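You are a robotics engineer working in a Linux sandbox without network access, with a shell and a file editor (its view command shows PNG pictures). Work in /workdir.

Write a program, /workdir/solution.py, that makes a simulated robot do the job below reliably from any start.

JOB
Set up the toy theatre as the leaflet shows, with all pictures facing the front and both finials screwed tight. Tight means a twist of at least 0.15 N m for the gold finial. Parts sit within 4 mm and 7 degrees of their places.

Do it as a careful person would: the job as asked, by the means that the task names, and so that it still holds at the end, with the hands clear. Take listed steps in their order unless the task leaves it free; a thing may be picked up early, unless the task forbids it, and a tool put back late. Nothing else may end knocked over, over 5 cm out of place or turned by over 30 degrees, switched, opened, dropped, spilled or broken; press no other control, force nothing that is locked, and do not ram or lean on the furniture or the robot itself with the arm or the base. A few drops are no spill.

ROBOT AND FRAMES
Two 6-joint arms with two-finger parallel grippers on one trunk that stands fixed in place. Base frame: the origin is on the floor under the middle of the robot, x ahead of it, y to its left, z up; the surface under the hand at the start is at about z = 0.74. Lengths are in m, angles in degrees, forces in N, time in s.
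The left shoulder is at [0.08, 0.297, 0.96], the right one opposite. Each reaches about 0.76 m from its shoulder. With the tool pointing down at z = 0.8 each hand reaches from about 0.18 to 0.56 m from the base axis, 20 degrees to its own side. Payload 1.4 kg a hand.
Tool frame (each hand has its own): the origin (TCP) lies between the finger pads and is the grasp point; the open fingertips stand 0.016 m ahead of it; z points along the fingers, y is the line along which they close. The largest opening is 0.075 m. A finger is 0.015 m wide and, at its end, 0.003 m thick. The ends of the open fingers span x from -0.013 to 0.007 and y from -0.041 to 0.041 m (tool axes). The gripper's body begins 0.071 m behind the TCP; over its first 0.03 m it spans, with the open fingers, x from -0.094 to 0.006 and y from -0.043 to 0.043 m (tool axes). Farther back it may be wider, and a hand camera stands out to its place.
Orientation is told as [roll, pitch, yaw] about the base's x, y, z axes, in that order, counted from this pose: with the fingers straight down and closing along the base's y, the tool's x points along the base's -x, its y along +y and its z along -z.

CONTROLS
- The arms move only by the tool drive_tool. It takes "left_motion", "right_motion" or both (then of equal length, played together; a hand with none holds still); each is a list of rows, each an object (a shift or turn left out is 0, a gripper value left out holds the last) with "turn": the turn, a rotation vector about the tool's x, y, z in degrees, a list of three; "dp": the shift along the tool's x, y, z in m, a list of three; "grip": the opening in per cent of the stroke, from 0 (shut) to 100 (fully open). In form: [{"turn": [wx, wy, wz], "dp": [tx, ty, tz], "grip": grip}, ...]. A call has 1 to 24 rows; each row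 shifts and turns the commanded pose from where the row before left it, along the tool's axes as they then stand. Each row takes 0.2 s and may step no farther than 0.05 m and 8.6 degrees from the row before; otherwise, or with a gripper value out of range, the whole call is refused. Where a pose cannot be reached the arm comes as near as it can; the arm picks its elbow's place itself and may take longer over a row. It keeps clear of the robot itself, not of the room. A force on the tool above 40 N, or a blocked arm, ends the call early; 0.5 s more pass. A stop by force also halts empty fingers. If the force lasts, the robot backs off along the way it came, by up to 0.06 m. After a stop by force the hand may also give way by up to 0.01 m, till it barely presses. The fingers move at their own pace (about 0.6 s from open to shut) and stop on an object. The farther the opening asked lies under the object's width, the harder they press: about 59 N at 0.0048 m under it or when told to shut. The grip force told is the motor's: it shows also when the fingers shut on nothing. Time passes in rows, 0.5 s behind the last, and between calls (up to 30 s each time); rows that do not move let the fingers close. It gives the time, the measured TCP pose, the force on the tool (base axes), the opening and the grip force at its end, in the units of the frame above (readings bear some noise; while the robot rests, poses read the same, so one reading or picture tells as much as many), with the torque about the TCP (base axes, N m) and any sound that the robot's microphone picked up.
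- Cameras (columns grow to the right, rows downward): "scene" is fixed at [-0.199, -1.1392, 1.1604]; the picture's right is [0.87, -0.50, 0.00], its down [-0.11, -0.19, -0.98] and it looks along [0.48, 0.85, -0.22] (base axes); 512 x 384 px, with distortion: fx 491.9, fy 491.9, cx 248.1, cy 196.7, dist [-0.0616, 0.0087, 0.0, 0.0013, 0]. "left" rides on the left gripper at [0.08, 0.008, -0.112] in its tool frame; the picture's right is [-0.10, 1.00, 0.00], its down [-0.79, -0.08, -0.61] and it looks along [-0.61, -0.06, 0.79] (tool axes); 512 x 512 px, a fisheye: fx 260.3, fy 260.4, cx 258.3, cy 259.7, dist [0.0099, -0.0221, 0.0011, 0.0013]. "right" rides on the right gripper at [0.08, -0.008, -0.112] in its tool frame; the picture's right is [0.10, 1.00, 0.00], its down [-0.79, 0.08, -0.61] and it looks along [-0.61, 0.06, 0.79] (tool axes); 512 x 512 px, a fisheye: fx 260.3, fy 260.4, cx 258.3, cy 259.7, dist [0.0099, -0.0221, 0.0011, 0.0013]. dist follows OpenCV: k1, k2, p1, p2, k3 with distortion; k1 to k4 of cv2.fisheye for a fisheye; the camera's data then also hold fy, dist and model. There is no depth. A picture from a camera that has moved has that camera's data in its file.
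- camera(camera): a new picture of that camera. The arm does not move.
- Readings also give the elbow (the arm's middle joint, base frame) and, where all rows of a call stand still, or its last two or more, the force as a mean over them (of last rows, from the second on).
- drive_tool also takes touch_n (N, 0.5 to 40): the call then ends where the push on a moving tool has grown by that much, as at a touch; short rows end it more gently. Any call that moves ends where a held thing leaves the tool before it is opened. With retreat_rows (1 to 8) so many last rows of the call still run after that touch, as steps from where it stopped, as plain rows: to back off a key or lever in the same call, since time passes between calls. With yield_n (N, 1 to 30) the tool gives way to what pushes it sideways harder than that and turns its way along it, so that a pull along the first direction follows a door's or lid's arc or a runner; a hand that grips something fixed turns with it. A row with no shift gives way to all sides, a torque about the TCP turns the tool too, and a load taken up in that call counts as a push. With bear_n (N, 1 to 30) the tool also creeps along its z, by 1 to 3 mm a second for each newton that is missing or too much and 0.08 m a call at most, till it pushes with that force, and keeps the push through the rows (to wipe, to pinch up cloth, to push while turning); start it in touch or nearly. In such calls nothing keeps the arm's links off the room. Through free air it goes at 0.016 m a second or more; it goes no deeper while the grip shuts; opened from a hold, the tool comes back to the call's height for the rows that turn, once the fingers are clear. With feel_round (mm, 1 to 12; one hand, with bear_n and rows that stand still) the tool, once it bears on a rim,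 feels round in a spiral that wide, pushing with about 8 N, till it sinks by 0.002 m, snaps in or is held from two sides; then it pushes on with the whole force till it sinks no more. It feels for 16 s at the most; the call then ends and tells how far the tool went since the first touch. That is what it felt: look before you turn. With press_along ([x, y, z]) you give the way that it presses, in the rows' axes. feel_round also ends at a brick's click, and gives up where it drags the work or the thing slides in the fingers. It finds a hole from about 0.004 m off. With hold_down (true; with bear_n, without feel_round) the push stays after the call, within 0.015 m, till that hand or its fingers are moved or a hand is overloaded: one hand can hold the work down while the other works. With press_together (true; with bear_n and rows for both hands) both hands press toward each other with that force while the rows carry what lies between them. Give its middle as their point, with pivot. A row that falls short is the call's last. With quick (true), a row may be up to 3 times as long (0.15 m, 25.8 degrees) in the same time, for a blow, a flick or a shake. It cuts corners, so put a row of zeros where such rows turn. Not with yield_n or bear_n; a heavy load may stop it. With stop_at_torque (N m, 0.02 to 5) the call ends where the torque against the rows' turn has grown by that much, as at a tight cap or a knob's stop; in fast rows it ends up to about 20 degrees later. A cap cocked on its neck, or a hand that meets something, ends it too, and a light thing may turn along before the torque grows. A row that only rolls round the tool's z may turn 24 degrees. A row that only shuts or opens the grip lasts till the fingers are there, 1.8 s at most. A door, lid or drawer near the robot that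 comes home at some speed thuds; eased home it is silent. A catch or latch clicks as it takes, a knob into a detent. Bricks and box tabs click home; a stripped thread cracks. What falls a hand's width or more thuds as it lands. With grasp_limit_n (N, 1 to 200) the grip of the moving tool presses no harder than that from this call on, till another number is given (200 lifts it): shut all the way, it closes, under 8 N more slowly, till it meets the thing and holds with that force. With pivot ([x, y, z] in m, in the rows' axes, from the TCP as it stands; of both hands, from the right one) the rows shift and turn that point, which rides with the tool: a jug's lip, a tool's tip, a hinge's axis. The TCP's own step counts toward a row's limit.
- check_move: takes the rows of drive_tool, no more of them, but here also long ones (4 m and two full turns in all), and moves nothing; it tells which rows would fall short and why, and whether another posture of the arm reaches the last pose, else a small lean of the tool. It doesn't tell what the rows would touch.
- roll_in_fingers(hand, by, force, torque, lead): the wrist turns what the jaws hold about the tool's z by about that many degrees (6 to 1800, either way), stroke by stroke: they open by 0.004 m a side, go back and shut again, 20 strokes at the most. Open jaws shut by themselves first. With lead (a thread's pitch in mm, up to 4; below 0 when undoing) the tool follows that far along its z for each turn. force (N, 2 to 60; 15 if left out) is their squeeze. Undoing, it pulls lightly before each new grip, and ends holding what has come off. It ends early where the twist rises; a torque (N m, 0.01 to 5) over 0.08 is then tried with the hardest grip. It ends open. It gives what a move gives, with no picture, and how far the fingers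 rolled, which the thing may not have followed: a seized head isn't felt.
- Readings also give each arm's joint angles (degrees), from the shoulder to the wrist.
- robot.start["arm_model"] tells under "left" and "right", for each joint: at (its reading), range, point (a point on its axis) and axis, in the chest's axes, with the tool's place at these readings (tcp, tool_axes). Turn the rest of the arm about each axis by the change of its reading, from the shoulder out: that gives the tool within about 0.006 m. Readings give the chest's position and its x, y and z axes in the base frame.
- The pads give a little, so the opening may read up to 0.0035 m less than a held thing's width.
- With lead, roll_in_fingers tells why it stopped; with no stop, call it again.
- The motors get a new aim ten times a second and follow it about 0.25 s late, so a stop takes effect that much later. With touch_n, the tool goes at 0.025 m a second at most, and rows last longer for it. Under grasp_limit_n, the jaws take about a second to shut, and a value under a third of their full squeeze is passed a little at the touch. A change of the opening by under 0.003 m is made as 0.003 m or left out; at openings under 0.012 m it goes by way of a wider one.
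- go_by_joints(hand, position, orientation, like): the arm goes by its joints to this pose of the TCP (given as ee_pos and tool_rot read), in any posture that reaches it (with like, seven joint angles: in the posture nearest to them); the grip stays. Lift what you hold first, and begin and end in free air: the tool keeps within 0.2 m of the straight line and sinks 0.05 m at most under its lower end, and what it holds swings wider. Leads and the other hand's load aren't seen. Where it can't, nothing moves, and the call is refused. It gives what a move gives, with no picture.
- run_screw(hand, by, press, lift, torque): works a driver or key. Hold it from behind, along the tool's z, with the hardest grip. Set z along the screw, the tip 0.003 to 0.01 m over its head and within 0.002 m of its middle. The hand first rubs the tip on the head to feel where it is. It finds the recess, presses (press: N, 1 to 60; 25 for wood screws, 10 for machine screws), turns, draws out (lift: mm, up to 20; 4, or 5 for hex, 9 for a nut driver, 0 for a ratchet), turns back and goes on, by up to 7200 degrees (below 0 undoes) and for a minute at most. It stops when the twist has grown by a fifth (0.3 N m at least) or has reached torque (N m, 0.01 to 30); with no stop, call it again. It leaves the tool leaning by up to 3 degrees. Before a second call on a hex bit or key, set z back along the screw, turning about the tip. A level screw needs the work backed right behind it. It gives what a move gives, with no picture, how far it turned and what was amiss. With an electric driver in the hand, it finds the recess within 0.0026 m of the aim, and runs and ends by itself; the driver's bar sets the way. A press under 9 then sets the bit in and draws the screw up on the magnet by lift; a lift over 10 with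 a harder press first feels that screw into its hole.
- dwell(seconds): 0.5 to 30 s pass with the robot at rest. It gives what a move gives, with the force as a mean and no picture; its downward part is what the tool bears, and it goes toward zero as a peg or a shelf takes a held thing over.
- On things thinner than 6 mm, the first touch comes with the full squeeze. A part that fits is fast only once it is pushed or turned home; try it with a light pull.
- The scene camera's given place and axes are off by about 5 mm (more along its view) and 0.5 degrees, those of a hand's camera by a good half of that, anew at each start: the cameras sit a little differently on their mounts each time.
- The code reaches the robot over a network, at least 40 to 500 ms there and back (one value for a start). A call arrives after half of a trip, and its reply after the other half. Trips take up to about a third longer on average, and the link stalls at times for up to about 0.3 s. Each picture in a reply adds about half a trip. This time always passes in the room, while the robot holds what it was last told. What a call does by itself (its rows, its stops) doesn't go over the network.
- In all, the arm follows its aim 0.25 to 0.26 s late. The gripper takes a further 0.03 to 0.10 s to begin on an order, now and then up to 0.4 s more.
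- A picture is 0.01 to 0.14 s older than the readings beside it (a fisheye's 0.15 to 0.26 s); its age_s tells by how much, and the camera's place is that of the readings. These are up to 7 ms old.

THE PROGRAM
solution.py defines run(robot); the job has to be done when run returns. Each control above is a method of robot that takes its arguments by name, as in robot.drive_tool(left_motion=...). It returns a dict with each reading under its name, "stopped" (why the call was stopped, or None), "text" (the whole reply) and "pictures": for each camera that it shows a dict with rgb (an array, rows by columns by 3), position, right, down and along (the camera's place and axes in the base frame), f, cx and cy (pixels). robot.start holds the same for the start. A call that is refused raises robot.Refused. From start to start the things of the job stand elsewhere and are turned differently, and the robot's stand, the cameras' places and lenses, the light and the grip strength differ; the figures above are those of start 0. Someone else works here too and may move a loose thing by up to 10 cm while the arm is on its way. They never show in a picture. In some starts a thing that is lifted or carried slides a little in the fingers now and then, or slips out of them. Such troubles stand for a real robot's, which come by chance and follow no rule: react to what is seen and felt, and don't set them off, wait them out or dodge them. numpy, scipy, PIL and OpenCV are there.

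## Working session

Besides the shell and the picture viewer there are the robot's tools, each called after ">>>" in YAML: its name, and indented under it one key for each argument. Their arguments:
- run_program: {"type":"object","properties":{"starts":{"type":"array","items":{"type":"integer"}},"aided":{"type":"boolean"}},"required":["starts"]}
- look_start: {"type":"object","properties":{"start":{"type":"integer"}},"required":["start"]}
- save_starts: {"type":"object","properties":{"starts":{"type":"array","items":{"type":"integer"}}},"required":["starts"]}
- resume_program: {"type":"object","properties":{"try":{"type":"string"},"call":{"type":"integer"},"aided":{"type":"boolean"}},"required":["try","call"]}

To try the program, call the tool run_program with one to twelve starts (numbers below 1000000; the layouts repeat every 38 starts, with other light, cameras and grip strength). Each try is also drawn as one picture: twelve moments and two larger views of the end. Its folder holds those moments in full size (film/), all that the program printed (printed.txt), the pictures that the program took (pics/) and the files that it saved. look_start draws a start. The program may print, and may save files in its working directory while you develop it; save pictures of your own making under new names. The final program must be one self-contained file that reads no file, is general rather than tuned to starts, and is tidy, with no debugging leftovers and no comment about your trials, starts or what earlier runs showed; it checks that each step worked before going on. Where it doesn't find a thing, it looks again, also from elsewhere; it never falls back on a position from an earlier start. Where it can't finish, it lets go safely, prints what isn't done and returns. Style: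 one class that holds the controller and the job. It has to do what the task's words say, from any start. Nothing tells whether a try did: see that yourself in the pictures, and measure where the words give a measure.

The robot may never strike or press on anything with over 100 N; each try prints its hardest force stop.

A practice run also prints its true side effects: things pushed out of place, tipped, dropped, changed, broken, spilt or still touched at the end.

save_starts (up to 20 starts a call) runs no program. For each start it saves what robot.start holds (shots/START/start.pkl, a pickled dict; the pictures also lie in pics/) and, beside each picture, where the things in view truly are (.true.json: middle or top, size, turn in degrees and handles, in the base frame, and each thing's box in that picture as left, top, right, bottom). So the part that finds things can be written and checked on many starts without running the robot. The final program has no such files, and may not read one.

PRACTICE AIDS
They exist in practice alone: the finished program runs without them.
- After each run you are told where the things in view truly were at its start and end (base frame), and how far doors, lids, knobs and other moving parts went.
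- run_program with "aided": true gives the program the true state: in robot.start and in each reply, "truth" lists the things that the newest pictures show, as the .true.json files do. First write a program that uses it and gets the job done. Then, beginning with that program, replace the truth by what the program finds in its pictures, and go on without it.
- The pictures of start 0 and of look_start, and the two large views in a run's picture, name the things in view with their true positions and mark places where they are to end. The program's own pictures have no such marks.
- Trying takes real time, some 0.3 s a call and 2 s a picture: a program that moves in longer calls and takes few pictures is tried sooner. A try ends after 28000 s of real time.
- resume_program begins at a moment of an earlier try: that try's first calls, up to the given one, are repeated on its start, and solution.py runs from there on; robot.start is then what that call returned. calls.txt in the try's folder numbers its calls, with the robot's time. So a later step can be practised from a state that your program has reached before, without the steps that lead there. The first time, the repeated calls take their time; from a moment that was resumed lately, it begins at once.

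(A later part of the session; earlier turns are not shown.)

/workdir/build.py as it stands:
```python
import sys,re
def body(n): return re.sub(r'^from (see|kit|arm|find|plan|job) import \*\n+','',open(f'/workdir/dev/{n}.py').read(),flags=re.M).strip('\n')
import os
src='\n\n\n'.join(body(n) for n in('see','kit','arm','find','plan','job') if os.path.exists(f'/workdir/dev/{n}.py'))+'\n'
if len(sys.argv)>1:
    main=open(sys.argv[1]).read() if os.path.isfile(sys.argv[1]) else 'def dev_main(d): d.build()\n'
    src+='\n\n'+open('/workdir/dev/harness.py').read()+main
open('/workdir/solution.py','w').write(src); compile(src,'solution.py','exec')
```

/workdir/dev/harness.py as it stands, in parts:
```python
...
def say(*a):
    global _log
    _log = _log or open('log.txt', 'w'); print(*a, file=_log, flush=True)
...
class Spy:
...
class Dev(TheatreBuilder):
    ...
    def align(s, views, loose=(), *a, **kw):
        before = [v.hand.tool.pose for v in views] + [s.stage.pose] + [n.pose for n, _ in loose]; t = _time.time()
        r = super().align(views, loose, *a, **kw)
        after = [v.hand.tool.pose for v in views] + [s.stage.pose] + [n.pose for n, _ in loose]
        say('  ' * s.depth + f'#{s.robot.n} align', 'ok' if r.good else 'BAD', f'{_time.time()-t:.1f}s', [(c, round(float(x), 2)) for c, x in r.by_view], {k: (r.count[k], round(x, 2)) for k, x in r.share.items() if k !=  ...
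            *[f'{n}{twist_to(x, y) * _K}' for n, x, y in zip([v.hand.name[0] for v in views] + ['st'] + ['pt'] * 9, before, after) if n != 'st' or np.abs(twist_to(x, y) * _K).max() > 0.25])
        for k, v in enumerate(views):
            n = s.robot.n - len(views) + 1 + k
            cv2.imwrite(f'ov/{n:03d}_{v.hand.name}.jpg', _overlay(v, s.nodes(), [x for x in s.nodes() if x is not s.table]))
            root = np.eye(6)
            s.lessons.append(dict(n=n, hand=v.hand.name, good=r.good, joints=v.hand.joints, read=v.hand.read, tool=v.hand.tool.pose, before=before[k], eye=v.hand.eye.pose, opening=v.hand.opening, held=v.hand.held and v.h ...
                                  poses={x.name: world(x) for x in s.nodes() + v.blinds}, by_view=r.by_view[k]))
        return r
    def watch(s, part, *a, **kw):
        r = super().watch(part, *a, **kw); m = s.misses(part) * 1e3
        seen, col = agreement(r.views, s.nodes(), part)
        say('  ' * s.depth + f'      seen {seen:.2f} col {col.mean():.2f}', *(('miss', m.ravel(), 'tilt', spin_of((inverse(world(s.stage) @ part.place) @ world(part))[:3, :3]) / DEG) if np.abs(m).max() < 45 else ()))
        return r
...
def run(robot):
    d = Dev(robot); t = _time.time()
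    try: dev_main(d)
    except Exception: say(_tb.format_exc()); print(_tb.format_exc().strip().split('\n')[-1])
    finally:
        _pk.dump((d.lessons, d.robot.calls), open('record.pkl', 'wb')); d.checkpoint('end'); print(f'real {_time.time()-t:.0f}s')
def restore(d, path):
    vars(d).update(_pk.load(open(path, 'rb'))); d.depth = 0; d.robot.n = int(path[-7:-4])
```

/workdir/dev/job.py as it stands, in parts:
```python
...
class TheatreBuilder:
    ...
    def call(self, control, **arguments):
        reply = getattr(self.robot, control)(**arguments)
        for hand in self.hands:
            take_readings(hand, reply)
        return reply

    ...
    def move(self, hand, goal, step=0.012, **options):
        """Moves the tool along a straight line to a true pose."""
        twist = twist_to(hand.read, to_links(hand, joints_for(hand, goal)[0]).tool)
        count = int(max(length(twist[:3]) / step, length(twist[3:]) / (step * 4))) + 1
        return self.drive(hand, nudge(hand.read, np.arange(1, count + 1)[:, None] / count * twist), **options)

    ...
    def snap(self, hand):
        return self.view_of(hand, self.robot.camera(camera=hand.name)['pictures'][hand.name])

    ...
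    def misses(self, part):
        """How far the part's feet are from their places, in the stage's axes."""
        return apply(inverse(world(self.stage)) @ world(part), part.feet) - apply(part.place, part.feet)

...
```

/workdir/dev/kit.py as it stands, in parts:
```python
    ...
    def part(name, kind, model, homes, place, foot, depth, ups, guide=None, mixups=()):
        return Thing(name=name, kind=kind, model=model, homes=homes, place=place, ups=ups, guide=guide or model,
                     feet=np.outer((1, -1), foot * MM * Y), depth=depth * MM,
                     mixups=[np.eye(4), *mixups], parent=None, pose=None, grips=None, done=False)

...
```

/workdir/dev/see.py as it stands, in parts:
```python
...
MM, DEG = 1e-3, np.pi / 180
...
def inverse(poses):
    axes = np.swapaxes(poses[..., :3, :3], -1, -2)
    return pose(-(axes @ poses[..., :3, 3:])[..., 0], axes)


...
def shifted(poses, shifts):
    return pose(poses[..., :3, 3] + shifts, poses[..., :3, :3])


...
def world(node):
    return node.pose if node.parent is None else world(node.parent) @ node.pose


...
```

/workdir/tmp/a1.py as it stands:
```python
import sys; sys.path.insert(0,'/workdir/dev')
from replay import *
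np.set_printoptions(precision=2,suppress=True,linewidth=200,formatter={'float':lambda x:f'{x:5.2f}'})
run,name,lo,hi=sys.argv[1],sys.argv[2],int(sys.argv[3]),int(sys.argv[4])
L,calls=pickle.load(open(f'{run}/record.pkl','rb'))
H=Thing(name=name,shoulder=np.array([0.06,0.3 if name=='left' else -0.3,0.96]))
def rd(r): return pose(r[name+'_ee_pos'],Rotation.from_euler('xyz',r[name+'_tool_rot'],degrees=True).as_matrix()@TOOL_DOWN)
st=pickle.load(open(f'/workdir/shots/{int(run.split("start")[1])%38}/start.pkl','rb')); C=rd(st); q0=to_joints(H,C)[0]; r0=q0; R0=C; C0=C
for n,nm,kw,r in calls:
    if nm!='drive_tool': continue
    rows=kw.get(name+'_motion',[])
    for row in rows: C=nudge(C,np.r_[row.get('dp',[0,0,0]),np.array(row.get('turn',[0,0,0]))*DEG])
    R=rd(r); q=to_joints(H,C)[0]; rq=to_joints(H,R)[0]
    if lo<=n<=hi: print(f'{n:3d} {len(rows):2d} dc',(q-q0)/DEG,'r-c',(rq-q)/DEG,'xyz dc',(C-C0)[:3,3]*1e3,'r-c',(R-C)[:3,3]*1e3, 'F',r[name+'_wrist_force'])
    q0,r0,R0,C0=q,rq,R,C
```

```bash
cd /workdir; cat tmp/m_fric.py; python tmp/a1.py runs/014_start7 left 0 200 | cut -c1-100 | head -70
```

```text
def dev_main(d):
    d.find_board(); out=[]
    for h in d.hands:
        d.travel(h,pose((0.40,0.2*h.side,0.95),spin(-20*h.side*DEG*X)@spin(-60*h.side*DEG*Z)@TOOL_DOWN))
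    C={h.name:h.read for h in d.hands}; q0={h.name:h.joints for h in d.hands}; rec=[]
    seq=[2,1.75,1.5,1.25,1,.75,.5,0,-1,-2,-1.75,-1.5,-1.25,-1,-.5,0,3,0,0.1,0.2,0.3,1,1.1,1.2,1.2]
    for c in seq:
        kw={}
        for h in d.hands:
            T=to_links(h,q0[h.name]+c*DEG*np.array([.5,.5,.5,1,1,1])).tool; t=twist_to(C[h.name],T); n=int(length(t[:3])/0.008)+1
            kw[h.name+'_motion']=t; C[h.name]=T
        n=int(max(length(t[:3]) for t in kw.values())/0.008)+1
        rows={}
        for k,t in kw.items():
            P=nudge(np.eye(4),np.arange(n+1)[:,None]/n*t); s=twist_to(P[:-1],P[1:]); rows[k]=[{'dp':x[:3].tolist(),'turn':(x[3:]/DEG).tolist()} for x in s]
        d.call('drive_tool',**rows)
        np.set_printoptions(precision=2)
        say(f'{c:5.2f}',*[(q0[h.name]+c*DEG*np.array([.5,.5,.5,1,1,1])-h.joints)/DEG for h in d.hands],d.left.force)
  1 11 dc [-15.13 17.11 -18.36 -0.79 -17.67 -43.11] r-c [ 0.05 -0.11 -0.00  0.21  0.37  0.33] xyz dc
  2  0 dc [ 0.00  0.00  0.00  0.00  0.00  0.00] r-c [ 0.04 -0.08 -0.06  0.24  0.37  0.34] xyz dc [ 0
  3  3 dc [ 0.99  1.02  0.98  2.00  2.02  1.99] r-c [-0.28 -0.24 -0.30 -0.13 -0.23 -0.28] xyz dc [-1
  4  1 dc [-0.12 -0.13 -0.12 -0.25 -0.25 -0.25] r-c [-0.13 -0.11 -0.11 -0.05  0.09  0.07] xyz dc [ 1
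  5  1 dc [-0.12 -0.13 -0.12 -0.25 -0.25 -0.25] r-c [-0.02  0.09 -0.10  0.17  0.08 -0.01] xyz dc [ 1
  6  1 dc [-0.12 -0.13 -0.12 -0.25 -0.25 -0.25] r-c [-0.10  0.12  0.17  0.16  0.26  0.26] xyz dc [ 1
  7  1 dc [-0.12 -0.13 -0.12 -0.25 -0.25 -0.25] r-c [ 0.04  0.35 -0.03  0.43  0.11  0.15] xyz dc [ 1
  8  1 dc [-0.12 -0.13 -0.12 -0.25 -0.25 -0.25] r-c [ 0.07  0.42 -0.18  0.49  0.09  0.23] xyz dc [ 1
  9  1 dc [-0.12 -0.13 -0.12 -0.25 -0.25 -0.25] r-c [ 0.12  0.44 -0.09  0.54  0.00 -0.06] xyz dc [ 1
 10  1 dc [-0.25 -0.26 -0.24 -0.50 -0.50 -0.50] r-c [ 0.08  0.44  0.03  0.44  0.16  0.13] xyz dc [ 2
 11  2 dc [-0.50 -0.51 -0.49 -1.00 -1.01 -0.99] r-c [ 0.06  0.32  0.14  0.22  0.35  0.43] xyz dc [ 5
 12  2 dc [-0.49 -0.51 -0.49 -1.00 -1.01 -0.99] r-c [ 0.09  0.27  0.12  0.25  0.46  0.06] xyz dc [ 5
 13  1 dc [ 0.12  0.13  0.12  0.25  0.25  0.25] r-c [ 0.05  0.01  0.07 -0.13  0.21 -0.03] xyz dc [-1
 14  1 dc [ 0.12  0.13  0.12  0.25  0.25  0.25] r-c [ 0.01 -0.01 -0.15 -0.20  0.00 -0.01] xyz dc [-1
 15  1 dc [ 0.12  0.13  0.12  0.25  0.25  0.25] r-c [-0.01 -0.15 -0.11  0.15 -0.28 -0.24] xyz dc [-1
 16  1 dc [ 0.12  0.13  0.12  0.25  0.25  0.25] r-c [-0.14 -0.29 -0.09 -0.10 -0.16 -0.27] xyz dc [-1
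 17  1 dc [ 0.25  0.26  0.24  0.50  0.50  0.50] r-c [-0.14 -0.45 -0.01 -0.32 -0.24 -0.13] xyz dc [-2
 18  1 dc [ 0.25  0.26  0.24  0.50  0.50  0.50] r-c [-0.08 -0.07 -0.40  0.03 -0.35 -0.24] xyz dc [-2
 19  4 dc [ 1.49  1.53  1.46  3.00  3.03  2.98] r-c [-0.03 -0.19 -0.44  0.01 -0.39 -0.40] xyz dc [-1
 20  4 dc [-1.49 -1.53 -1.46 -3.00 -3.03 -2.98] r-c [ 0.17  0.39  0.05  0.50  0.22 -0.15] xyz dc [16
 21  1 dc [ 0.05  0.05  0.05  0.10  0.10  0.10] r-c [ 0.08  0.37 -0.02  0.41  0.20 -0.10] xyz dc [-0
 22  1 dc [ 0.05  0.05  0.05  0.10  0.10  0.10] r-c [ 0.03  0.34 -0.12  0.35  0.09 -0.21] xyz dc [-0
 23  1 dc [ 0.05  0.05  0.05  0.10  0.10  0.10] r-c [ 0.05  0.14  0.06  0.15 -0.01 -0.27] xyz dc [-0
 24  1 dc [ 0.35  0.36  0.34  0.70  0.71  0.70] r-c [-0.10 -0.24 -0.00 -0.45 -0.15 -0.24] xyz dc [-3
 25  1 dc [ 0.05  0.05  0.05  0.10  0.10  0.10] r-c [ 0.02 -0.27 -0.06  0.02 -0.25 -0.40] xyz dc [-0
 26  1 dc [ 0.05  0.05  0.05  0.10  0.10  0.10] r-c [-0.02 -0.30 -0.14 -0.07 -0.35 -0.50] xyz dc [-0
 27  1 dc [ 0.00  0.00  0.00  0.00  0.00  0.00] r-c [-0.02 -0.30 -0.14 -0.07 -0.35 -0.50] xyz dc [ 0
```

```bash
cd /workdir; python - <<'E'
s=open('dev/harness.py').read()
s=s.replace("""    d = Dev(robot); t = _time.time()
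""","""    t = _time.time()
    if 'RESUME' in globals():
        d = Dev.__new__(Dev); d.robot = Spy(robot); d.lessons = []; _os.makedirs('ov', exist_ok=True); restore(d, '/workdir/runs/' + RESUME)
    else: d = Dev(robot)
""")
open('dev/harness.py','w').write(s)
E
cat > tmp/m_noise.py <<'E'
RESUME='016_start11/state_110.pkl'
def dev_main(d):
    np.set_printoptions(precision=2,formatter={'float':lambda x:f'{x:5.2f}'})
    h=d.left; part=h.held; d.depth=0
    def above(z,off=(0,0)): return shifted(world(d.stage)@part.place,np.r_[off,z]*MM)@inverse(part.pose)
    d.move(h,above(25)); q0=h.joints
    def rep(tag,pic=True):
        if pic: TheatreBuilder.align(d,[d.snap(h)],(),(0.01,0.01))
        say(tag,f't{d.robot.t}','q',(h.joints-q0)/DEG,'read',h.read[:3,3]*1e3,'miss',d.misses(part).mean(0)*1e3,'F',h.force)
    rep('start')
    for k in range(3): d.call('drive_tool',left_motion=[{}]); rep('zero')
    for k in range(2): d.call('dwell',seconds=0.5); rep('dwell')
    for k in range(8): d.call('drive_tool',left_motion=[{'dp':[0,0,1e-5*(-1)**k]}]); rep('tiny')
    for k in range(6): d.call('drive_tool',left_motion=[{'dp':[0,0,1e-5*(-1)**k]},{},{},{},{}]); rep('tiny+4'); d.call('dwell',seconds=0.5); rep('   dwell',False)
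    for k in range(4): d.call('drive_tool',right_motion=[{'dp':[0,0,-3e-3*(-1)**k]}]); rep('other')
    dn=h.read[:3,:3].T@-Z
    for k in range(7):
        d.call('drive_tool',left_motion=[{'dp':(-dn*0.005).tolist()}]*3+[{'dp':(dn*0.003).tolist()}]*5); rep('updown')
        d.call('drive_tool',left_motion=[{}]); rep('   zero',False)
    for k in range(6):
        d.call('drive_tool',left_motion=[{'dp':(-dn*0.005).tolist()}]*3+[{'dp':(dn*0.001).tolist()}]*15); rep('upslow')
    for off in ((2,0),(-2,2),(0,-3),(3,1)):
        d.move(h,above(15,off),0.004); d.watch(part,d.hands)
        r=d.call('drive_tool',left_motion=[{}]*3,bear_n=6,feel_round=5,press_along=(h.read[:3,:3].T@-Z).tolist()); say(r['text']); d.watch(part,d.hands,2); rep('felt',False)
        d.move(h,shifted(h.tool.pose,0.022*Z),0.004)
E
python build.py tmp/m_noise.py; tail -3 runs/016_start11/calls.txt | cut -c1-200
```

```text
108 153.9 s camera
109 154.5 s camera
110 156.3 s drive_tool
```

>>> resume_program:
  try: "016_start11"
  call: 110

```text
start 11: the program ran to its end; ended at 371 s after 115 calls; force stops 0; side effects: flat grass is still touched; picture: runs/017_start11/film.png
truly, at the start (base frame, m): flower bank cutout middle [0.283, 0.22, 0.765], turned -90.0 degrees; creature cutout middle [0.337, 0.219, 0.796], turned -90.0 degrees; oak tree cutout middle [0.393, 0.27, 0.804], turned -90.0 degrees; pine tree cutout middle [0.393, 0.17, 0.8], turned -90.0 degrees; tower cutout middle [0.39, -0.315, 0.81], turned -90.0 degrees; mountain cutout middle [0.451, 0.22, 0.791], turned -90.0 degrees; night sky cutout middle [0.509, 0.22, 0.815], turned -90.0 degrees; left curtain post middle [0.581, -0.238, 0.748], turned 170.0 degrees; right curtain post middle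 [0.485, -0.389, 0.754], turned 85.0 degrees; theatre arch middle [0.395, -0.2, 0.774], turned -180.0 degrees; gold finial middle [0.318, -0.24, 0.759], turned 111.0 degrees; gold finial middle [0.328, -0.3, 0.759], turned 93.0 degrees; theatre parts board middle [0.395, -0.03, 0.752], turned -90.0 degrees; theatre stage middle [0.42, -0.03, 0.755], turned -90.0 degrees; folded red t-shirt middle [0.55, -0.564, 0.771], turned -89.0 degrees; folded red t-shirt middle [0.56, -0.56, 0.75], turned -91.0 degrees
truly, at the end (base frame, m): flower bank cutout middle [0.361, -0.02, 0.784], turned -90.0 degrees; creature cutout middle [0.337, 0.219, 0.796], turned -90.0 degrees; oak tree cutout middle [0.393, 0.27, 0.804], turned -90.0 degrees; pine tree cutout middle [0.393, 0.17, 0.8], turned -90.0 degrees; tower cutout middle [0.39, -0.315, 0.81], turned -90.0 degrees; mountain cutout middle [0.451, 0.22, 0.791], turned -90.0 degrees; night sky cutout middle [0.509, 0.22, 0.815], turned -90.0 degrees; left curtain post middle [0.581, -0.238, 0.748], turned 170.0 degrees; right curtain post middle [0.485, -0.389, 0.754], turned 85.0 degrees; theatre arch middle [0.395, -0.2, 0.774], turned -180.0 degrees; gold finial middle [0.318, -0.24, 0.759], turned 111.0 degrees; gold finial middle [0.328, -0.3, 0.759], turned 93.0 degrees; theatre parts board middle [0.395, -0.03, 0.752], turned -90.0 degrees; theatre stage middle [0.421, -0.031, 0.755], turned -90.0 degrees; theatre leaflet middle [0.733, -0.076, 0.873], turned -100.0 degrees
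real 568s
```

```bash
cd /workdir; grep -v '^left_\|^right_\|^chest\|^time' runs/017_start11/log.txt | sed 's/  */ /g; s/\[ /[/g' | cut -c1-330
```

```text
#111 < move left [371.65 -60.56 809.14] -> None 2.5s F[1.50 -2.80 -1.20] w3.4 err[-0.23 1.73 -2.95 0.48 0.48 -0.04]
start t157.6 q [0.00 0.00 0.00 0.00 0.00 0.00] read [362.00 -63.90 810.30] miss [-1.33 1.82 21.21] F [1.50 -2.80 -1.20]
zero t159.4 q [-0.01 0.03 0.00 -0.05 0.03 0.11] read [362.00 -64.00 810.10] miss [-1.28 1.70 21.15] F [-0.20 -0.30 -0.80]
zero t161.1 q [-0.00 0.03 -0.03 -0.02 0.03 0.10] read [362.10 -64.00 810.20] miss [-1.16 1.72 21.29] F [-0.40 -0.70 -0.30]
zero t162.7 q [-0.01 0.04 -0.07 0.01 0.03 0.11] read [362.10 -64.10 810.30] miss [-1.12 1.65 21.41] F [0.20 -0.60 -0.60]
dwell t164.7 q [-0.03 -0.01 0.00 -0.08 0.11 0.14] read [362.20 -64.10 810.40] miss [-0.97 1.67 21.52] F [0.20 0.20 -0.60]
dwell t166.7 q [-0.02 -0.00 -0.04 -0.04 0.11 0.13] read [362.30 -64.10 810.50] miss [-0.86 1.68 21.63] F [-0.50 -0.20 -0.40]
tiny t168.4 q [-0.01 0.00 -0.07 -0.01 0.11 0.12] read [362.40 -64.10 810.60] miss [-0.76 1.68 21.74] F [0.50 -0.30 -0.60]
tiny t170.1 q [0.00 0.01 -0.11 0.02 0.11 0.11] read [362.50 -64.10 810.70] miss [-0.67 1.68 21.84] F [-0.20 0.00 -0.90]
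tiny t171.8 q [-0.01 0.03 -0.14 0.03 0.11 0.12] read [362.50 -64.20 810.70] miss [-0.66 1.58 21.85] F [1.30 -0.70 -0.30]
tiny t173.5 q [0.01 -0.07 0.02 -0.11 0.04 0.12] read [362.40 -64.20 810.80] miss [-0.53 1.67 22.01] F [0.20 0.20 -0.50]
tiny t175.1 q [0.01 -0.08 0.01 -0.09 0.04 0.12] read [362.40 -64.20 810.90] miss [-0.50 1.66 22.10] F [-0.40 0.60 0.30]
tiny t176.8 q [0.02 -0.07 -0.03 -0.06 0.04 0.11] read [362.50 -64.20 811.00] miss [-0.39 1.64 22.20] F [-0.10 -0.60 -0.30]
tiny t178.5 q [0.01 -0.06 -0.07 -0.03 0.04 0.12] read [362.50 -64.30 811.10] miss [-0.37 1.55 22.29] F [-0.30 1.00 0.30]
tiny t180.2 q [0.02 -0.05 -0.10 -0.00 0.04 0.11] read [362.60 -64.30 811.20] miss [-0.27 1.55 22.38] F [0.00 -1.00 -1.90]
tiny+4 t182.7 q [0.03 -0.05 -0.14 0.03 0.04 0.10] read [362.70 -64.30 811.30] miss [-0.17 1.55 22.48] F [0.50 -0.90 0.10]
 dwell t184.7 q [0.05 -0.04 -0.17 0.06 0.03 0.07] read [362.90 -64.20 811.40] miss [0.03 1.64 22.58] F [-0.20 -0.10 0.40]
tiny+4 t186.6 q [0.06 -0.03 -0.20 0.08 0.03 0.06] read [363.00 -64.20 811.40] miss [0.10 1.62 22.59] F [0.90 0.90 -0.10]
 dwell t188.6 q [0.03 -0.08 -0.13 -0.01 0.12 0.11] read [363.00 -64.30 811.50] miss [0.15 1.53 22.68] F [0.20 0.20 -0.60]
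tiny+4 t190.4 q [0.04 -0.07 -0.16 0.02 0.12 0.10] read [363.10 -64.30 811.60] miss [0.22 1.52 22.78] F [0.00 -0.60 -1.10]
 dwell t192.4 q [0.06 -0.15 -0.04 -0.11 0.05 0.10] read [363.10 -64.30 811.70] miss [0.23 1.45 22.85] F [-0.40 0.30 -0.30]
tiny+4 t194.3 q [0.07 -0.13 -0.06 -0.09 0.05 0.09] read [363.20 -64.30 811.70] miss [0.21 1.50 22.90] F [-0.20 -0.20 -0.60]
 dwell t196.3 q [0.07 -0.14 -0.07 -0.08 0.05 0.09] read [363.20 -64.30 811.80] miss [0.21 1.50 23.00] F [0.80 0.90 -0.70]
tiny+4 t198.2 q [0.06 -0.13 -0.11 -0.05 0.05 0.10] read [363.20 -64.40 811.90] miss [0.27 1.44 23.08] F [0.20 0.30 -0.50]
 dwell t200.2 q [0.05 -0.18 -0.11 -0.01 0.05 0.10] read [363.10 -64.40 812.20] miss [0.17 1.43 23.38] F [0.00 0.20 -0.20]
tiny+4 t202.0 q [0.05 -0.18 -0.11 -0.01 0.05 0.10] read [363.10 -64.40 812.20] miss [0.26 1.44 23.32] F [0.60 0.20 0.10]
 dwell t203.9 q [0.06 -0.17 -0.15 0.02 0.05 0.10] read [363.20 -64.40 812.30] miss [0.35 1.44 23.42] F [-0.80 0.10 -0.60]
other t205.0 q [0.06 -0.17 -0.15 0.02 0.05 0.10] read [363.20 -64.40 812.30] miss [0.39 1.44 23.39] F [0.10 -0.60 -0.40]
other t206.7 q [0.06 -0.18 -0.16 0.04 0.05 0.10] read [363.20 -64.40 812.40] miss [0.43 1.43 23.46] F [-0.40 -0.80 -0.20]
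other t208.4 q [0.06 -0.18 -0.16 0.04 0.05 0.10] read [363.20 -64.40 812.40] miss [0.46 1.43 23.45] F [-0.30 -0.80 -1.20]
other t210.1 q [0.05 -0.17 -0.19 0.07 0.05 0.10] read [363.20 -64.50 812.50] miss [0.49 1.34 23.54] F [0.30 -0.40 -0.60]
updown t213.2 q [0.02 -1.22 0.39 0.20 -0.02 0.01] read [362.10 -63.80 818.00] miss [0.01 2.23 29.02] F [0.50 -1.80 0.60]
 zero t214.9 q [0.01 -1.15 0.31 0.29 0.05 0.01] read [362.10 -63.70 817.80] miss [-0.00 2.40 28.86] F [-0.30 -1.20 0.30]
updown t217.4 q [-0.01 -1.07 -0.24 0.55 -0.02 -0.03] read [363.10 -65.30 819.60] miss [1.24 0.84 31.05] F [-2.00 2.30 1.60]
 zero t219.1 q [0.05 -1.17 -0.05 0.39 0.08 0.03] read [363.50 -64.70 819.60] miss [1.59 1.43 31.04] F [-0.40 0.80 0.60]
updown t221.5 q [0.14 -1.13 0.02 0.30 0.05 -0.06] read [364.00 -64.20 819.00] miss [1.15 1.25 30.48] F [0.50 -0.10 0.40]
 zero t223.2 q [0.13 -1.15 0.05 0.29 0.05 -0.05] read [363.90 -64.20 819.00] miss [1.07 1.24 30.51] F [0.60 0.70 0.30]
updown t225.7 q [0.17 -1.22 -0.24 0.58 -0.02 -0.07] read [364.40 -64.60 820.80] miss [1.96 0.81 31.89] F [0.20 -0.30 -0.50]
 zero t227.4 q [0.16 -1.17 -0.26 0.56 -0.04 -0.16] read [364.40 -64.70 820.50] miss [2.00 0.70 31.60] F [-0.50 -1.20 -0.40]
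updown t229.9 q [0.16 -1.14 -0.03 0.37 0.04 -0.09] read [364.20 -64.10 819.30] miss [1.52 1.48 30.76] F [0.30 0.00 0.70]
 zero t231.6 q [0.16 -1.17 0.03 0.33 0.05 -0.09] read [364.10 -64.00 819.20] miss [1.41 1.59 30.65] F [-0.60 -0.30 1.40]
updown t234.0 q [0.14 -1.13 -0.50 0.69 0.04 -0.13] read [364.90 -65.20 821.20] miss [2.55 0.48 32.38] F [-0.20 0.70 0.20]
 zero t235.8 q [0.13 -1.14 -0.47 0.68 0.05 -0.12] read [364.80 -65.20 821.20] miss [2.45 0.47 32.38] F [-0.60 0.20 0.00]
updown t238.2 q [0.17 -1.16 -0.15 0.50 0.04 -0.09] read [364.30 -64.20 819.90] miss [1.70 1.51 31.10] F [-0.60 0.80 0.90]
 zero t239.9 q [0.22 -1.16 -0.00 0.51 0.01 -0.17] read [364.10 -63.30 819.20] miss [1.46 2.45 30.48] F [0.60 0.50 0.50]
upslow t244.4 q [0.27 -1.28 -0.19 0.83 -0.00 -0.22] read [364.40 -63.10 820.90] miss [1.91 2.43 32.12] F [0.30 -0.20 0.20]
upslow t249.5 q [0.28 -1.33 -0.62 1.04 0.01 -0.27] read [365.60 -64.30 823.20] miss [3.36 1.39 34.62] F [-0.70 0.20 0.30]
upslow t254.6 q [0.42 -1.14 -0.63 1.00 -0.02 -0.34] read [366.30 -63.40 821.70] miss [3.30 1.77 33.08] F [-1.00 1.30 0.80]
upslow t259.7 q [0.33 -1.16 -0.78 1.16 -0.00 -0.25] read [365.90 -64.00 822.50] miss [3.37 1.70 33.87] F [0.50 -0.10 0.70]
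upslow t264.8 q [0.37 -1.11 -1.12 1.49 -0.04 -0.39] read [366.50 -64.20 823.60] miss [3.95 1.41 34.90] F [0.50 -0.30 0.90]
upslow t269.9 q [0.40 -1.00 -1.39 1.63 -0.02 -0.32] read [367.10 -64.50 823.90] miss [4.43 1.04 35.14] F [-0.30 -0.50 -1.10]
#198 < move left [373.65 -60.60 799.14] 0.004 -> None 4.1s F[-0.40 0.10 0.30] w3.4 err[1.18 1.36 0.37 -0.08 -0.10 -0.10]
#200 align ok 0.3s [(805, 0.96), (1114, 0.86)] {'stage': (1010, 0.99), 'flower bank': (280, 0.81)} l[0.48 0.47 -0.11 -0.07 0.00 -0.06] r[0.58 -0.38 -0.48 0.13 0.07 -0.20] pt[0.04 -0.04 -0.27 -0.07 -0.08 0.02]
 seen 0.83 col 0.54 miss [3.97 1.48 14.95 3.99 1.49 15.16] tilt [-0.15 -0.23 0.01]
 #201 drive_tool ! None ['the left tool went since the first touch: [-0.0018, -0.0006, -0.0006]']
left joints allow a turn about the tool's z of: [80.0, -160.0]
the left tool went since the first touch: [-0.0018, -0.0006, -0.0006]
#203 align ok 0.3s [(795, 0.95), (1086, 0.88)] {'stage': (972, 0.99), 'flower bank': (283, 0.82)} l[-1.73 -0.32 -0.78 -0.14 -0.14 0.15] r[-0.07 0.09 -0.10 0.01 -0.01 -0.00] pt[-0.14 2.04 2.95 4.64 0.24 0.14]
 seen 0.82 col 0.54 miss [2.96 1.46 10.41 2.56 1.46 10.51] tilt [-0.07 -2.56 -0.27]
felt t291.9 q [0.67 -3.32 10.11 -12.38 -1.21 -0.80] read [364.20 -62.70 797.90] miss [2.76 1.46 10.46] F [-1.20 -3.90 8.20]
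#204 < move left [372.82 -58.57 815.93] 0.004 -> None 9.9s F[0.70 -1.00 0.40] w3.6 err[-2.62 11.00 -20.84 1.97 1.26 0.10]
#205 < move left [369.50 -58.09 798.48] 0.004 -> None 4.4s F[-1.10 1.40 0.40] w3.6 err[-4.75 11.15 -2.57 2.45 1.24 0.25]
#207 align ok 0.3s [(855, 0.96), (1085, 0.86)] {'stage': (1046, 0.99), 'flower bank': (286, 0.79)} l[1.63 0.54 0.76 0.02 0.14 -0.06] r[-0.00 0.00 -0.05 0.00 0.00 0.00] pt[0.02 -0.12 -0.14 0.00 -0.01 -0.08]
 seen 0.86 col 0.59 miss [-6.92 15.66 14.09 -6.65 15.74 10.27] tilt [2.60 1.23 0.22]
 #208 drive_tool ! None ['the left tool went since the first touch: [-0.0016, -0.0006, -0.0009]']
left joints allow a turn about the tool's z of: [80.0, -160.0]
the left tool went since the first touch: [-0.0016, -0.0006, -0.0009]
#210 align ok 0.3s [(866, 0.96), (1067, 0.88)] {'stage': (1041, 1.0), 'flower bank': (277, 0.82)} l[-1.53 -0.20 -0.51 -0.12 -0.07 0.13] r[-0.05 0.07 0.01 0.01 0.00 0.00] pt[-0.09 0.81 1.09 1.76 0.10 0.11]
 seen 0.86 col 0.52 miss [-7.09 13.80 10.40 -6.83 13.80 10.39] tilt [0.01 -1.58 0.18]
felt t316.4 q [1.53 -6.71 16.40 -15.99 -3.10 -0.69] read [355.20 -50.40 798.00] miss [-6.96 13.80 10.39] F [-0.90 -2.00 6.80]
#211 < move left [363.75 -46.27 815.65] 0.004 -> None 9.2s F[0.00 -1.10 0.10] w3.6 err[-5.72 10.26 -20.20 1.82 2.10 -0.27]
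#212 < move left [371.60 -62.98 798.28] 0.004 -> None 9.1s F[-3.70 3.70 0.40] w3.6 err[-6.83 15.96 -2.85 3.22 1.88 0.46]
#214 align ok 0.3s [(850, 0.95), (1090, 0.86)] {'stage': (1046, 0.99), 'flower bank': (290, 0.77)} l[1.73 1.98 0.15 -0.09 -0.06 -0.15] r[-0.01 0.01 -0.02 0.00 0.00 -0.00] pt[0.05 -0.51 0.39 -0.30 0.11 -0.05]
 seen 0.84 col 0.55 miss [-6.33 15.70 15.27 -5.53 15.81 11.03] tilt [2.88 1.92 0.59]
 #215 drive_tool ! None ['the left tool went since the first touch: [-0.0011, -0.0014, -0.0006]']
left joints allow a turn about the tool's z of: [80.0, -160.0]
the left tool went since the first touch: [-0.0011, -0.0014, -0.0006]
#217 align ok 0.3s [(836, 0.96), (1089, 0.87)] {'stage': (1016, 0.99), 'flower bank': (285, 0.83)} l[0.61 0.60 -0.90 -0.05 0.01 -0.08] r[-0.01 0.03 -0.00 0.00 0.00 -0.00] st[0.17 -0.26 0.00 0.00 0.00 0.05] pt[0.02 1.21 0.72 2.07 -0.22 -0.04]
 seen 0.86 col 0.54 miss [-4.49 11.55 11.86 -3.50 11.57 10.47] tilt [0.96 -0.73 0.67]
felt t341.7 q [1.70 -5.76 14.70 -15.39 -4.18 -0.14] read [357.20 -55.80 798.50] miss [-3.99 11.56 11.16] F [1.10 0.00 6.30]
#218 < move left [367.69 -49.13 815.69] 0.004 -> None 8.0s F[0.70 0.00 0.30] w3.6 err[-5.00 5.79 -20.31 1.33 1.34 -0.12]
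#219 < move left [374.91 -59.16 797.93] 0.004 -> None 5.0s F[-1.60 1.50 0.80] w3.6 err[-6.71 6.43 -0.56 2.11 0.53 0.15]
#221 align ok 0.3s [(842, 0.97), (1102, 0.88)] {'stage': (1042, 0.99), 'flower bank': (285, 0.86)} l[0.52 -0.51 0.74 -0.03 0.14 -0.02] r[-0.01 0.02 0.00 0.00 -0.00 -0.00] pt[0.41 0.20 -0.07 0.24 -0.65 0.00]
 seen 0.87 col 0.55 miss [-4.15 8.95 16.28 -3.91 9.03 12.61] tilt [2.51 -0.16 0.16]
 #222 drive_tool ! None ['the left tool went since the first touch: [-0.0011, -0.0015, -0.0007]']
left joints allow a turn about the tool's z of: [80.0, -160.0]
the left tool went since the first touch: [-0.0011, -0.0015, -0.0007]
#224 align ok 0.3s [(877, 0.96), (1078, 0.87)] {'stage': (1029, 0.99), 'flower bank': (284, 0.82)} l[0.00 1.16 -0.75 -0.03 -0.13 -0.03] r[-0.01 0.05 0.02 0.00 -0.00 -0.00] st[0.17 -0.26 0.00 0.00 0.00 0.05] pt[-0.05 0.94 1.45 2.18 -0.02 -0.01]
 seen 0.85 col 0.55 miss [-4.45 6.70 11.55 -4.44 6.71 10.48] tilt [0.73 -1.88 -0.00]
felt t367.2 q [1.75 -6.66 17.00 -19.05 -5.69 -0.36] read [356.20 -60.50 798.70] miss [-4.45 6.70 11.01] F [2.30 -0.90 7.70]
#225 < move left [366.62 -54.11 815.27] 0.004 -> None 9.0s F[-0.20 0.50 -0.30] w3.6 err[-4.61 4.41 -20.39 1.48 0.83 -0.16]
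== checkpoint 225 end t=370.8
```

```bash
cd /workdir; python - <<'E'
s=open('tmp/a1.py').read()
s=s.replace("L,calls=pickle.load(open(f'{run}/record.pkl','rb'))","calls=[c for r in run.split(',') for c in pickle.load(open(f'{r}/record.pkl','rb'))[1]]").replace('run.split("start")[1]','run.split("start")[-1]')
open('tmp/a1.py','w').write(s)
E
python tmp/a1.py runs/016_start11,runs/017_start11 left 160 230 | sed 's/dc.*r-c \(.*\) xyz/\1 xyz/' | cut -c1-140;  grep -B0 'miss\|> place\|< set_op' runs/016_start15/log.txt | grep -v set_op | sed 's/.*miss//; s/  */ /g; s/\[ /[/g' | awk '{printf "%s | ", $0; if (NR%3==0) print ""}'
```

```text
161  0 [ 0.13  0.80 -0.52  0.16  0.14 -0.00] xyz dc [ 0.00  0.00  0.00] r-c [ 1.33  0.68 -4.02] F [-0.3, -0.8, -1.2]
163  0 [ 0.12  0.81 -0.56  0.19  0.14  0.01] xyz dc [ 0.00  0.00  0.00] r-c [ 1.33  0.58 -3.92] F [0.3, -0.4, -0.6]
165  8 [ 0.09 -0.24  0.02  0.31  0.07 -0.09] xyz dc [-0.00  0.00 -0.00] r-c [ 0.23  1.28  1.58] F [0.5, -1.8, 0.6]
167  1 [ 0.07 -0.17 -0.06  0.41  0.13 -0.09] xyz dc [ 0.00  0.00  0.00] r-c [ 0.23  1.38  1.38] F [-0.3, -1.2, 0.3]
168  8 [ 0.06 -0.09 -0.61  0.67  0.07 -0.13] xyz dc [-0.00  0.00 -0.00] r-c [ 1.23 -0.22  3.18] F [-2.0, 2.3, 1.6]
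170  1 [ 0.12 -0.19 -0.42  0.51  0.16 -0.07] xyz dc [ 0.00  0.00  0.00] r-c [ 1.63  0.38  3.18] F [-0.4, 0.8, 0.6]
171  8 [ 0.20 -0.15 -0.35  0.42  0.14 -0.16] xyz dc [-0.00  0.00 -0.00] r-c [ 2.13  0.88  2.58] F [0.5, -0.1, 0.4]
173  1 [ 0.19 -0.17 -0.32  0.40  0.14 -0.15] xyz dc [ 0.00  0.00  0.00] r-c [ 2.03  0.88  2.58] F [0.6, 0.7, 0.3]
174  8 [ 0.23 -0.24 -0.61  0.69  0.07 -0.17] xyz dc [-0.00  0.00 -0.00] r-c [ 2.53  0.48  4.38] F [0.2, -0.3, -0.5]
176  1 [ 0.23 -0.19 -0.63  0.68  0.04 -0.26] xyz dc [ 0.00  0.00  0.00] r-c [ 2.53  0.38  4.08] F [-0.5, -1.2, -0.4]
177  8 [ 0.23 -0.16 -0.40  0.49  0.13 -0.18] xyz dc [-0.00  0.00 -0.00] r-c [ 2.33  0.98  2.88] F [0.3, 0.0, 0.7]
179  1 [ 0.23 -0.19 -0.33  0.44  0.13 -0.18] xyz dc [ 0.00  0.00  0.00] r-c [ 2.23  1.08  2.78] F [-0.6, -0.3, 1.4]
180  8 [ 0.21 -0.15 -0.87  0.81  0.13 -0.23] xyz dc [-0.00  0.00 -0.00] r-c [ 3.03 -0.12  4.78] F [-0.2, 0.7, 0.2]
182  1 [ 0.20 -0.16 -0.84  0.80  0.13 -0.22] xyz dc [ 0.00  0.00  0.00] r-c [ 2.93 -0.12  4.78] F [-0.6, 0.2, 0.0]
183  8 [ 0.23 -0.18 -0.51  0.62  0.13 -0.19] xyz dc [-0.00  0.00 -0.00] r-c [ 2.43  0.88  3.48] F [-0.6, 0.8, 0.9]
185  1 [ 0.29 -0.18 -0.37  0.62  0.10 -0.27] xyz dc [ 0.00  0.00  0.00] r-c [ 2.23  1.78  2.78] F [0.6, 0.5, 0.5]
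186 18 [ 0.34 -0.30 -0.56  0.95  0.08 -0.32] xyz dc [-0.00  0.00  0.00] r-c [ 2.53  1.98  4.48] F [0.3, -0.2, 0.2]
188 18 [ 0.34 -0.35 -0.99  1.16  0.09 -0.36] xyz dc [-0.00  0.00  0.00] r-c [ 3.73  0.78  6.78] F [-0.7, 0.2, 0.3]
190 18 [ 0.48 -0.16 -1.00  1.12  0.06 -0.43] xyz dc [-0.00  0.00  0.00] r-c [ 4.43  1.68  5.28] F [-1.0, 1.3, 0.8]
192 18 [ 0.40 -0.18 -1.14  1.28  0.09 -0.35] xyz dc [-0.00  0.00  0.00] r-c [ 4.03  1.08  6.08] F [0.5, -0.1, 0.7]
194 18 [ 0.44 -0.13 -1.49  1.61  0.05 -0.49] xyz dc [-0.00  0.00  0.00] r-c [ 4.63  0.88  7.18] F [0.5, -0.3, 0.9]
196 18 [ 0.47 -0.02 -1.76  1.75  0.07 -0.42] xyz dc [-0.00  0.00  0.00] r-c [ 5.23  0.58  7.48] F [-0.3, -0.5, -1.1]
198  6 [ 0.68 -0.31 -1.35  1.57  0.05 -0.76] xyz dc [-2.36 -1.34 -20.19] r-c [ 6.50  2.01  7.78] F [-0.4, 0.1, 0.3]
201  3 [ 1.04 -4.13  8.02 -8.81 -1.13 -1.23] xyz dc [ 0.00  0.00  0.00] r-c [ 4.70  3.71  1.68] F [-1.2, -3.9, 8.2]
204  6 [ 1.59 -2.88 10.43 -10.05 -0.89 -1.81] xyz dc [ 0.97 -1.57 21.93] r-c [ 1.23 16.18 -19.56] F [0.7, -1.0, 0.4]
205  3 [ 1.77 -3.05 10.90 -7.60 -0.18 -1.96] xyz dc [-0.67 -10.62  3.36] r-c [-3.60 27.40 -22.22] F [-1.1, 1.4, 0.4]
208  3 [ 2.01 -6.84 19.05 -16.99 -0.94 -2.08] xyz dc [ 0.00  0.00  0.00] r-c [-4.60 28.20 -23.52] F [-0.9, -2.0, 6.8]
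211  6 [ 2.50 -6.05 21.88 -17.68 -1.45 -2.77] xyz dc [ 1.12 -1.46 21.95] r-c [-11.32 39.85 -44.16] F [0.0, -1.1, 0.1]
212  8 [ 2.68 -7.85 24.99 -15.36 -0.66 -2.72] xyz dc [13.53 -27.00  2.17] r-c [-18.25 55.65 -46.33] F [-3.7, 3.7, 0.4]
215  3 [ 2.71 -10.40 30.80 -23.36 -1.42 -2.40] xyz dc [ 0.00  0.00  0.00] r-c [-17.25 51.25 -47.13] F [1.1, 0.0, 6.3]
218  6 [ 2.83 -10.17 34.63 -25.47 -1.55 -2.60] xyz dc [ 0.62 -1.01 22.14] r-c [-22.57 58.26 -67.87] F [0.7, 0.0, 0.3]
219  6 [ 2.33 -12.07 37.78 -24.85 -0.43 -2.24] xyz dc [12.08 -15.87  2.63] r-c [-29.05 64.93 -68.30] F [-1.6, 1.5, 0.8]
222  3 [ 2.50 -14.40 43.95 -32.70 -1.71 -2.16] xyz dc [ 0.00  0.00  0.00] r-c [-30.95 63.43 -71.70] F [2.3, -0.9, 7.7]
225  6 [ 2.35 -15.22 49.60 -35.83 -1.33 -2.31] xyz dc [ 0.58 -1.13 22.10] r-c [-35.93 69.06 -92.49] F [-0.2, 0.5, -0.3]
-- | -- | -- | 
 #19 > place flower bank left | -- |  [0.7 0.2 30.4 1. 0.2 31.6] tilt [-0.8 1.9 0.2] | 
-- |  [1.2 -0.2 31.1 1.2 -0.2 30.9] tilt [0.2 0.1 -0. ] | -- | 
 [-0.5 -1.2 18.5 -0.3 -1.2 18.1] tilt [0.3 1.8 0.1] | -- |  [-0.7 -0. 7.9 -0.4 -0. 7.5] tilt [0.3 0. 0.2] | 
-- |  [-0.6 0.1 4.1 -0.4 0.1 3.9] tilt [0.1 -0.7 0.1] | -- | 
 [-1. -0.1 0.6 -0.7 -0.1 0.4] tilt [0.1 0.3 0.2] | -- | -- | 
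 [-0.2 -0.1 -0.1 -0.4 -0.1 0.1] tilt [-0.1 0.5 -0.1] | -- | -- | 
-- |  #51 > place creature left | -- | 
 [-1. 1.3 34. -1.2 1.3 34.1] tilt [-0.2 0. -0.2] | -- |  [-1.2 -1. 32.4 -1.1 -1. 32.5] tilt [-0.2 -0.1 0.1] | 
-- |  [3. -3.9 18.1 3.1 -3.9 18.4] tilt [-0.4 -0.5 0.1] | -- | 
 [-0.7 0.4 8.6 -0.4 0.4 8.4] tilt [0.1 0.2 0.3] | -- |  [-0.9 0.4 8.4 -0.6 0.4 8.3] tilt [0.2 0.2 0.3] | 
-- |  [-2. 1.4 12.9 -2. 1.4 12.5] tilt [0.5 0.4 0. ] | -- | 
 [-0.6 -0.2 13.7 -0.6 -0.2 13.7] tilt [0. 0.2 0. ] | -- |  [2.8 -2.4 9.8 2.7 -2.4 10.2] tilt [-0.4 -0.6 -0.1] | 
-- |  [-0.8 0.5 15.9 -1. 0.5 15.9] tilt [0. 0.2 -0.1] | -- | 
 [0.3 -0.8 16.9 0.1 -0.8 16.9] tilt [0.1 -0. -0.3] | -- |  [2. -1.5 14.3 1.7 -1.5 14.8] tilt [-0.5 -0.4 -0.3] | 
-- |  [-0.8 0.4 9.6 -0.7 0.4 9.9] tilt [-0.3 0.2 0.2] | -- | 
 [0. 0. 17.6 0.6 0. 17.6] tilt [0. 0.2 0.7] | -- |  [1.9 -0.5 9.4 2.4 -0.5 9.5] tilt [-0.1 -0.2 0.5] | 
-- |  [-1.8 2.5 11.3 -1.8 2.5 11. ] tilt [0.3 0.4 0. ] | -- | 
 [-0.7 1.1 16. -0.5 1.1 15.6] tilt [0.4 0.2 0.2] | -- |  [0.8 -0.4 13.6 0.8 -0.4 13.6] tilt [-0. -0.2 0. ] | 
-- |  [0.7 -1.2 8.2 0.6 -1.2 8.4] tilt [-0.2 -0.3 -0.2] | -- | 
 [0.3 -1.9 20.2 0.3 -1.9 20.4] tilt [-0.2 0.1 0.1] | -- |  [0.7 -1. 13.7 0.6 -1. 13.6] tilt [0.1 -0.2 -0.1] | 
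-- |  [-0.3 -0.4 11.7 -0.4 -0.4 11.8] tilt [-0.1 -0.1 -0.2] | -- | 
 [0.2 -0.8 7.2 0. -0.8 7.4] tilt [-0.3 -0.2 -0.2] | -- |  [0.2 -0.9 -0.4 0.1 -0.9 -0. ] tilt [-0.5 -0.3 -0.1] | 
-- | -- |  [0. -0.4 -0.4 -0.1 -0.4 -0.4] tilt [0. 0.1 -0.1] | 
-- | -- | -- | 
 #139 > place pine tree right | -- |  [1.6 3.5 30.2 1.4 3.5 31. ] tilt [-2.1 -0.2 -0.4] | 
-- |  [-0.3 1.7 28.7 -0.2 1.7 29.3] tilt [-1.9 0.1 0.2] | -- | 
 [1.8 0.8 22.8 1.7 0.8 22.6] tilt [0.7 -0.4 -0.2] | -- |  [-1. -0.5 12.6 -1. -0.5 12.5] tilt [0.4 0.3 0. ] | 
-- |  [-0. -2.1 11.8 -0. -2.1 11.8] tilt [0.2 0.1 -0. ] | -- | 
 [-0.9 -0.6 11.9 -0.9 -0.6 11.9] tilt [-0.1 0.2 0.1] | -- |  [1.1 -1.8 13.7 1.2 -1.8 13.9] tilt [-0.7 0. 0. ] | 
-- |  [5.1 0.9 10. 5.2 0.9 10. ] tilt [-0. -0.7 0.2] | -- | 
 [-5.4 -0.8 11.4 -5.4 -0.8 11.4] tilt [0.1 0.8 -0.1] | -- |  [0.2 0.2 16.7 0.1 0.2 16.7] tilt [0.2 0.1 -0.2] | 
-- |  [3.6 1.5 10.4 3.5 1.5 10.2] tilt [0.4 -0.5 -0.2] | -- | 
 [-2.3 -1.6 13.8 -2.4 -1.6 14. ] tilt [-0.5 0.5 -0. ] | -- |  [1.5 0.1 15.7 1.6 0.1 15.7] tilt [-0.1 -0.4 0.1] | 
-- |  [1.9 0.3 15.7 1.9 0.3 15.7] tilt [-0.1 -0.4 0.2] | -- | 
 [1.2 0.8 13.7 1.2 0.8 13.7] tilt [0.1 -0.4 0. ] | -- |  [-0.8 -0.1 12.6 -0.8 -0.1 12.7] tilt [-0.2 0. 0. ] | 
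-- |  [-0.1 -0.3 5.6 -0.1 -0.3 5.8] tilt [-0.5 0. -0. ] | -- | 
 [-0.3 -0.3 -0. -0.3 -0.3 0. ] tilt [-0.1 0.1 -0.1] | -- | -- | 
 [-0.2 -0.1 -0.3 -0.1 -0.1 -0.2] tilt [-0.2 0.2 0.1] | -- | -- | 
-- |  #209 > place oak tree left | -- | 
 [1.9 2. 33.8 2.4 2. 35.2] tilt [-2.9 0.5 1.1] | -- |  [1.8 0.5 33.3 2.6 0.5 33.8] tilt [-1.1 0.5 1.6] | 
-- |  [2. -0.3 16.9 2.4 -0.3 16.8] tilt [0.1 -0.4 0.7] | -- | 
 [-0.1 1.3 11.8 -0.2 1.3 11.6] tilt [0.5 -0.1 -0.3] | -- |  [-0.5 -0.1 12.1 -0.7 -0.1 12. ] tilt [0.2 0.1 -0.3] | 
-- |  [1.9 -1.5 10.1 1.8 -1.5 10.2] tilt [-0.1 -0.5 -0.3] | -- | 
 [-0.9 -0.9 17.3 -1. -0.9 17.2] tilt [0.1 0.4 -0.2] | -- |  [-1.5 0.7 10.3 -1.4 0.7 10.4] tilt [-0.1 0.4 0.2] | 
-- |  [0.4 -0.4 11.1 0.4 -0.4 11.3] tilt [-0.3 -0.2 -0. ] | -- | 
 [2.7 -1.7 10.2 2.6 -1.7 10.5] tilt [-0.5 -0.8 -0.2] | -- |  [1.4 0.3 18.4 1.3 0.3 18.3] tilt [0.2 -0.4 -0.1] | 
-- |  [2.1 -0.3 16.7 2. -0.3 16.6] tilt [0.1 -0.2 -0. ] | -- | 
 [-1.2 0.1 11.1 -1.3 0.1 11. ] tilt [0.2 0.3 -0.2] | -- |  [-1.1 -0.1 10. -1.1 -0.1 9.9] tilt [0.2 0.3 0.1] | 
-- |  [-1.2 0. 10.5 -1.2 0. 10.4] tilt [0.2 0.4 0.1] | -- | 
 [1.6 -1.5 10.6 1.6 -1.5 10.8] tilt [-0.2 -0.3 0.1] | -- |  [-0.8 0.1 19.6 -0.9 0.1 19.5] tilt [0.2 0.3 -0.2] | 
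-- |  [0.2 -0.4 14.3 -0. -0.4 14.3] tilt [-0. -0. -0.4] | -- | 
 [1.9 -1.2 10.2 1.7 -1.2 10.4] tilt [-0.4 -0.6 -0.4] | -- |  [-0.2 0.9 15. -0.2 0.9 14.8] tilt [0.4 0.4 -0.1] | 
-- |  [1. 1.5 9. 1.2 1.5 8.7] tilt [0.6 0.3 0.5] | -- | 
 [-1.1 -0.2 13.7 -0.7 -0.2 14. ] tilt [-0.7 0.2 0.9] | -- |  [-0.9 -0.1 14.3 -0.9 -0.1 14.7] tilt [-0.7 -0.1 0. ] | 
-- |  [3.5 -0.4 18.1 3.5 -0.4 18.3] tilt [-0.4 -0.4 -0. ] | -- | 
 [4. -1.8 10. 4.1 -1.8 10.3] tilt [-0.6 -0.4 0.1] | 
```

```bash
cd /workdir; python - <<'E'
import pickle
c=pickle.load(open('runs/017_start11/record.pkl','rb'))[1]
for n,nm,kw,r in c:
    if n in(165,186): print(kw['left_motion'][0],kw['left_motion'][-1],r['left_tool_rot'],r.keys())
E
head -c 1500 runs/017_start11/calls.txt | tail -c 300; ls runs/017_start11;  grep -m3 -A22 "#201" runs/017_start11/log.txt | head -30
```

```text
{'dp': [-0.0016113284761525557, 5.782607400759782e-05, -0.004732893056799906]} {'dp': [0.0009667970856915334, -3.469564440455869e-05, 0.0028397358340799435]} [0.9, -19.1, -88.4] dict_keys(['stopped', 'time', 'left_ee_pos', 'left_tool_rot', 'left_wrist_force', 'left_ft_torque', 'left_width', 'left_grip_force', 'left_joint angles', 'left_elbow', 'right_ee_pos', 'right_tool_rot', 'right_wrist_force', 'right_ft_torque', 'right_width', 'right_grip_force', 'right_joint angles', 'right_elbow', "left joints allow a turn about the tool's z of", 'chest position', 'chest axes'])
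{'dp': [-0.0016113284761525557, 5.782607400759782e-05, -0.004732893056799906]} {'dp': [0.00032226569523051115, -1.1565214801519564e-05, 0.0009465786113599811]} [1.0, -19.1, -88.4] dict_keys(['stopped', 'time', 'left_ee_pos', 'left_tool_rot', 'left_wrist_force', 'left_ft_torque', 'left_width', 'left_grip_force', 'left_joint angles', 'left_elbow', 'right_ee_pos', 'right_tool_rot', 'right_wrist_force', 'right_ft_torque', 'right_width', 'right_grip_force', 'right_joint angles', 'right_elbow', "left joints allow a turn about the tool's z of", 'chest position', 'chest axes'])
 camera
65 113.2 s camera
66 115.1 s drive_tool
67 115.4 s camera
68 116.0 s camera
69 117.6 s drive_tool
70 118.0 s camera
71 118.5 s camera
72 120.2 s drive_tool
73 120.5 s camera
74 121.1 s camera
75 123.7 s drive_tool
76 124.0 s camera
77 124.5 s camera
78 126.6 s drive_tool
79 127.9 s drive_toocalls.txt
film
film.png
log.txt
ov
pics
printed.txt
record.pkl
solution.py
state_225.pkl
   #201 drive_tool ! None ['the left tool went since the first touch: [-0.0018, -0.0006, -0.0006]']
time: 291.9
left_ee_pos: [0.3642, -0.0627, 0.7979]
left_tool_rot: [3.7, -23.6, -89.9]
left_wrist_force: [-1.2, -3.9, 8.2]
left_mean force: [-1.06, 0.36, 7.23]
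left_ft_torque: [0.34, 0.02, 0.09]
left_width: 0.0036
left_grip_force: 57.2
left_joint angles: [48.9, 42.3, 0.0, 89.4, 27.6, 77.7, -37.9]
left_elbow: [0.19, 0.151, 1.1551]
right_ee_pos: [0.2447, -0.0943, 0.9222]
right_tool_rot: [-34.4, -48.3, 77.4]
right_wrist_force: [-0.7, 0.1, -0.5]
right_mean force: [-0.29, -0.26, 0.12]
right_ft_torque: [-0.01, -0.03, 0.04]
right_width: 0.0
right_grip_force: 39.5
right_joint angles: [63.6, -32.3, 0.0, 157.7, 1.5, 113.7, -10.0]
right_elbow: [0.006, -0.4091, 1.183]
left joints allow a turn about the tool's z of: [80.0, -160.0]
the left tool went since the first touch: [-0.0018, -0.0006, -0.0006]
chest position: [-0.0001, 0.0001, 0.9601]
```

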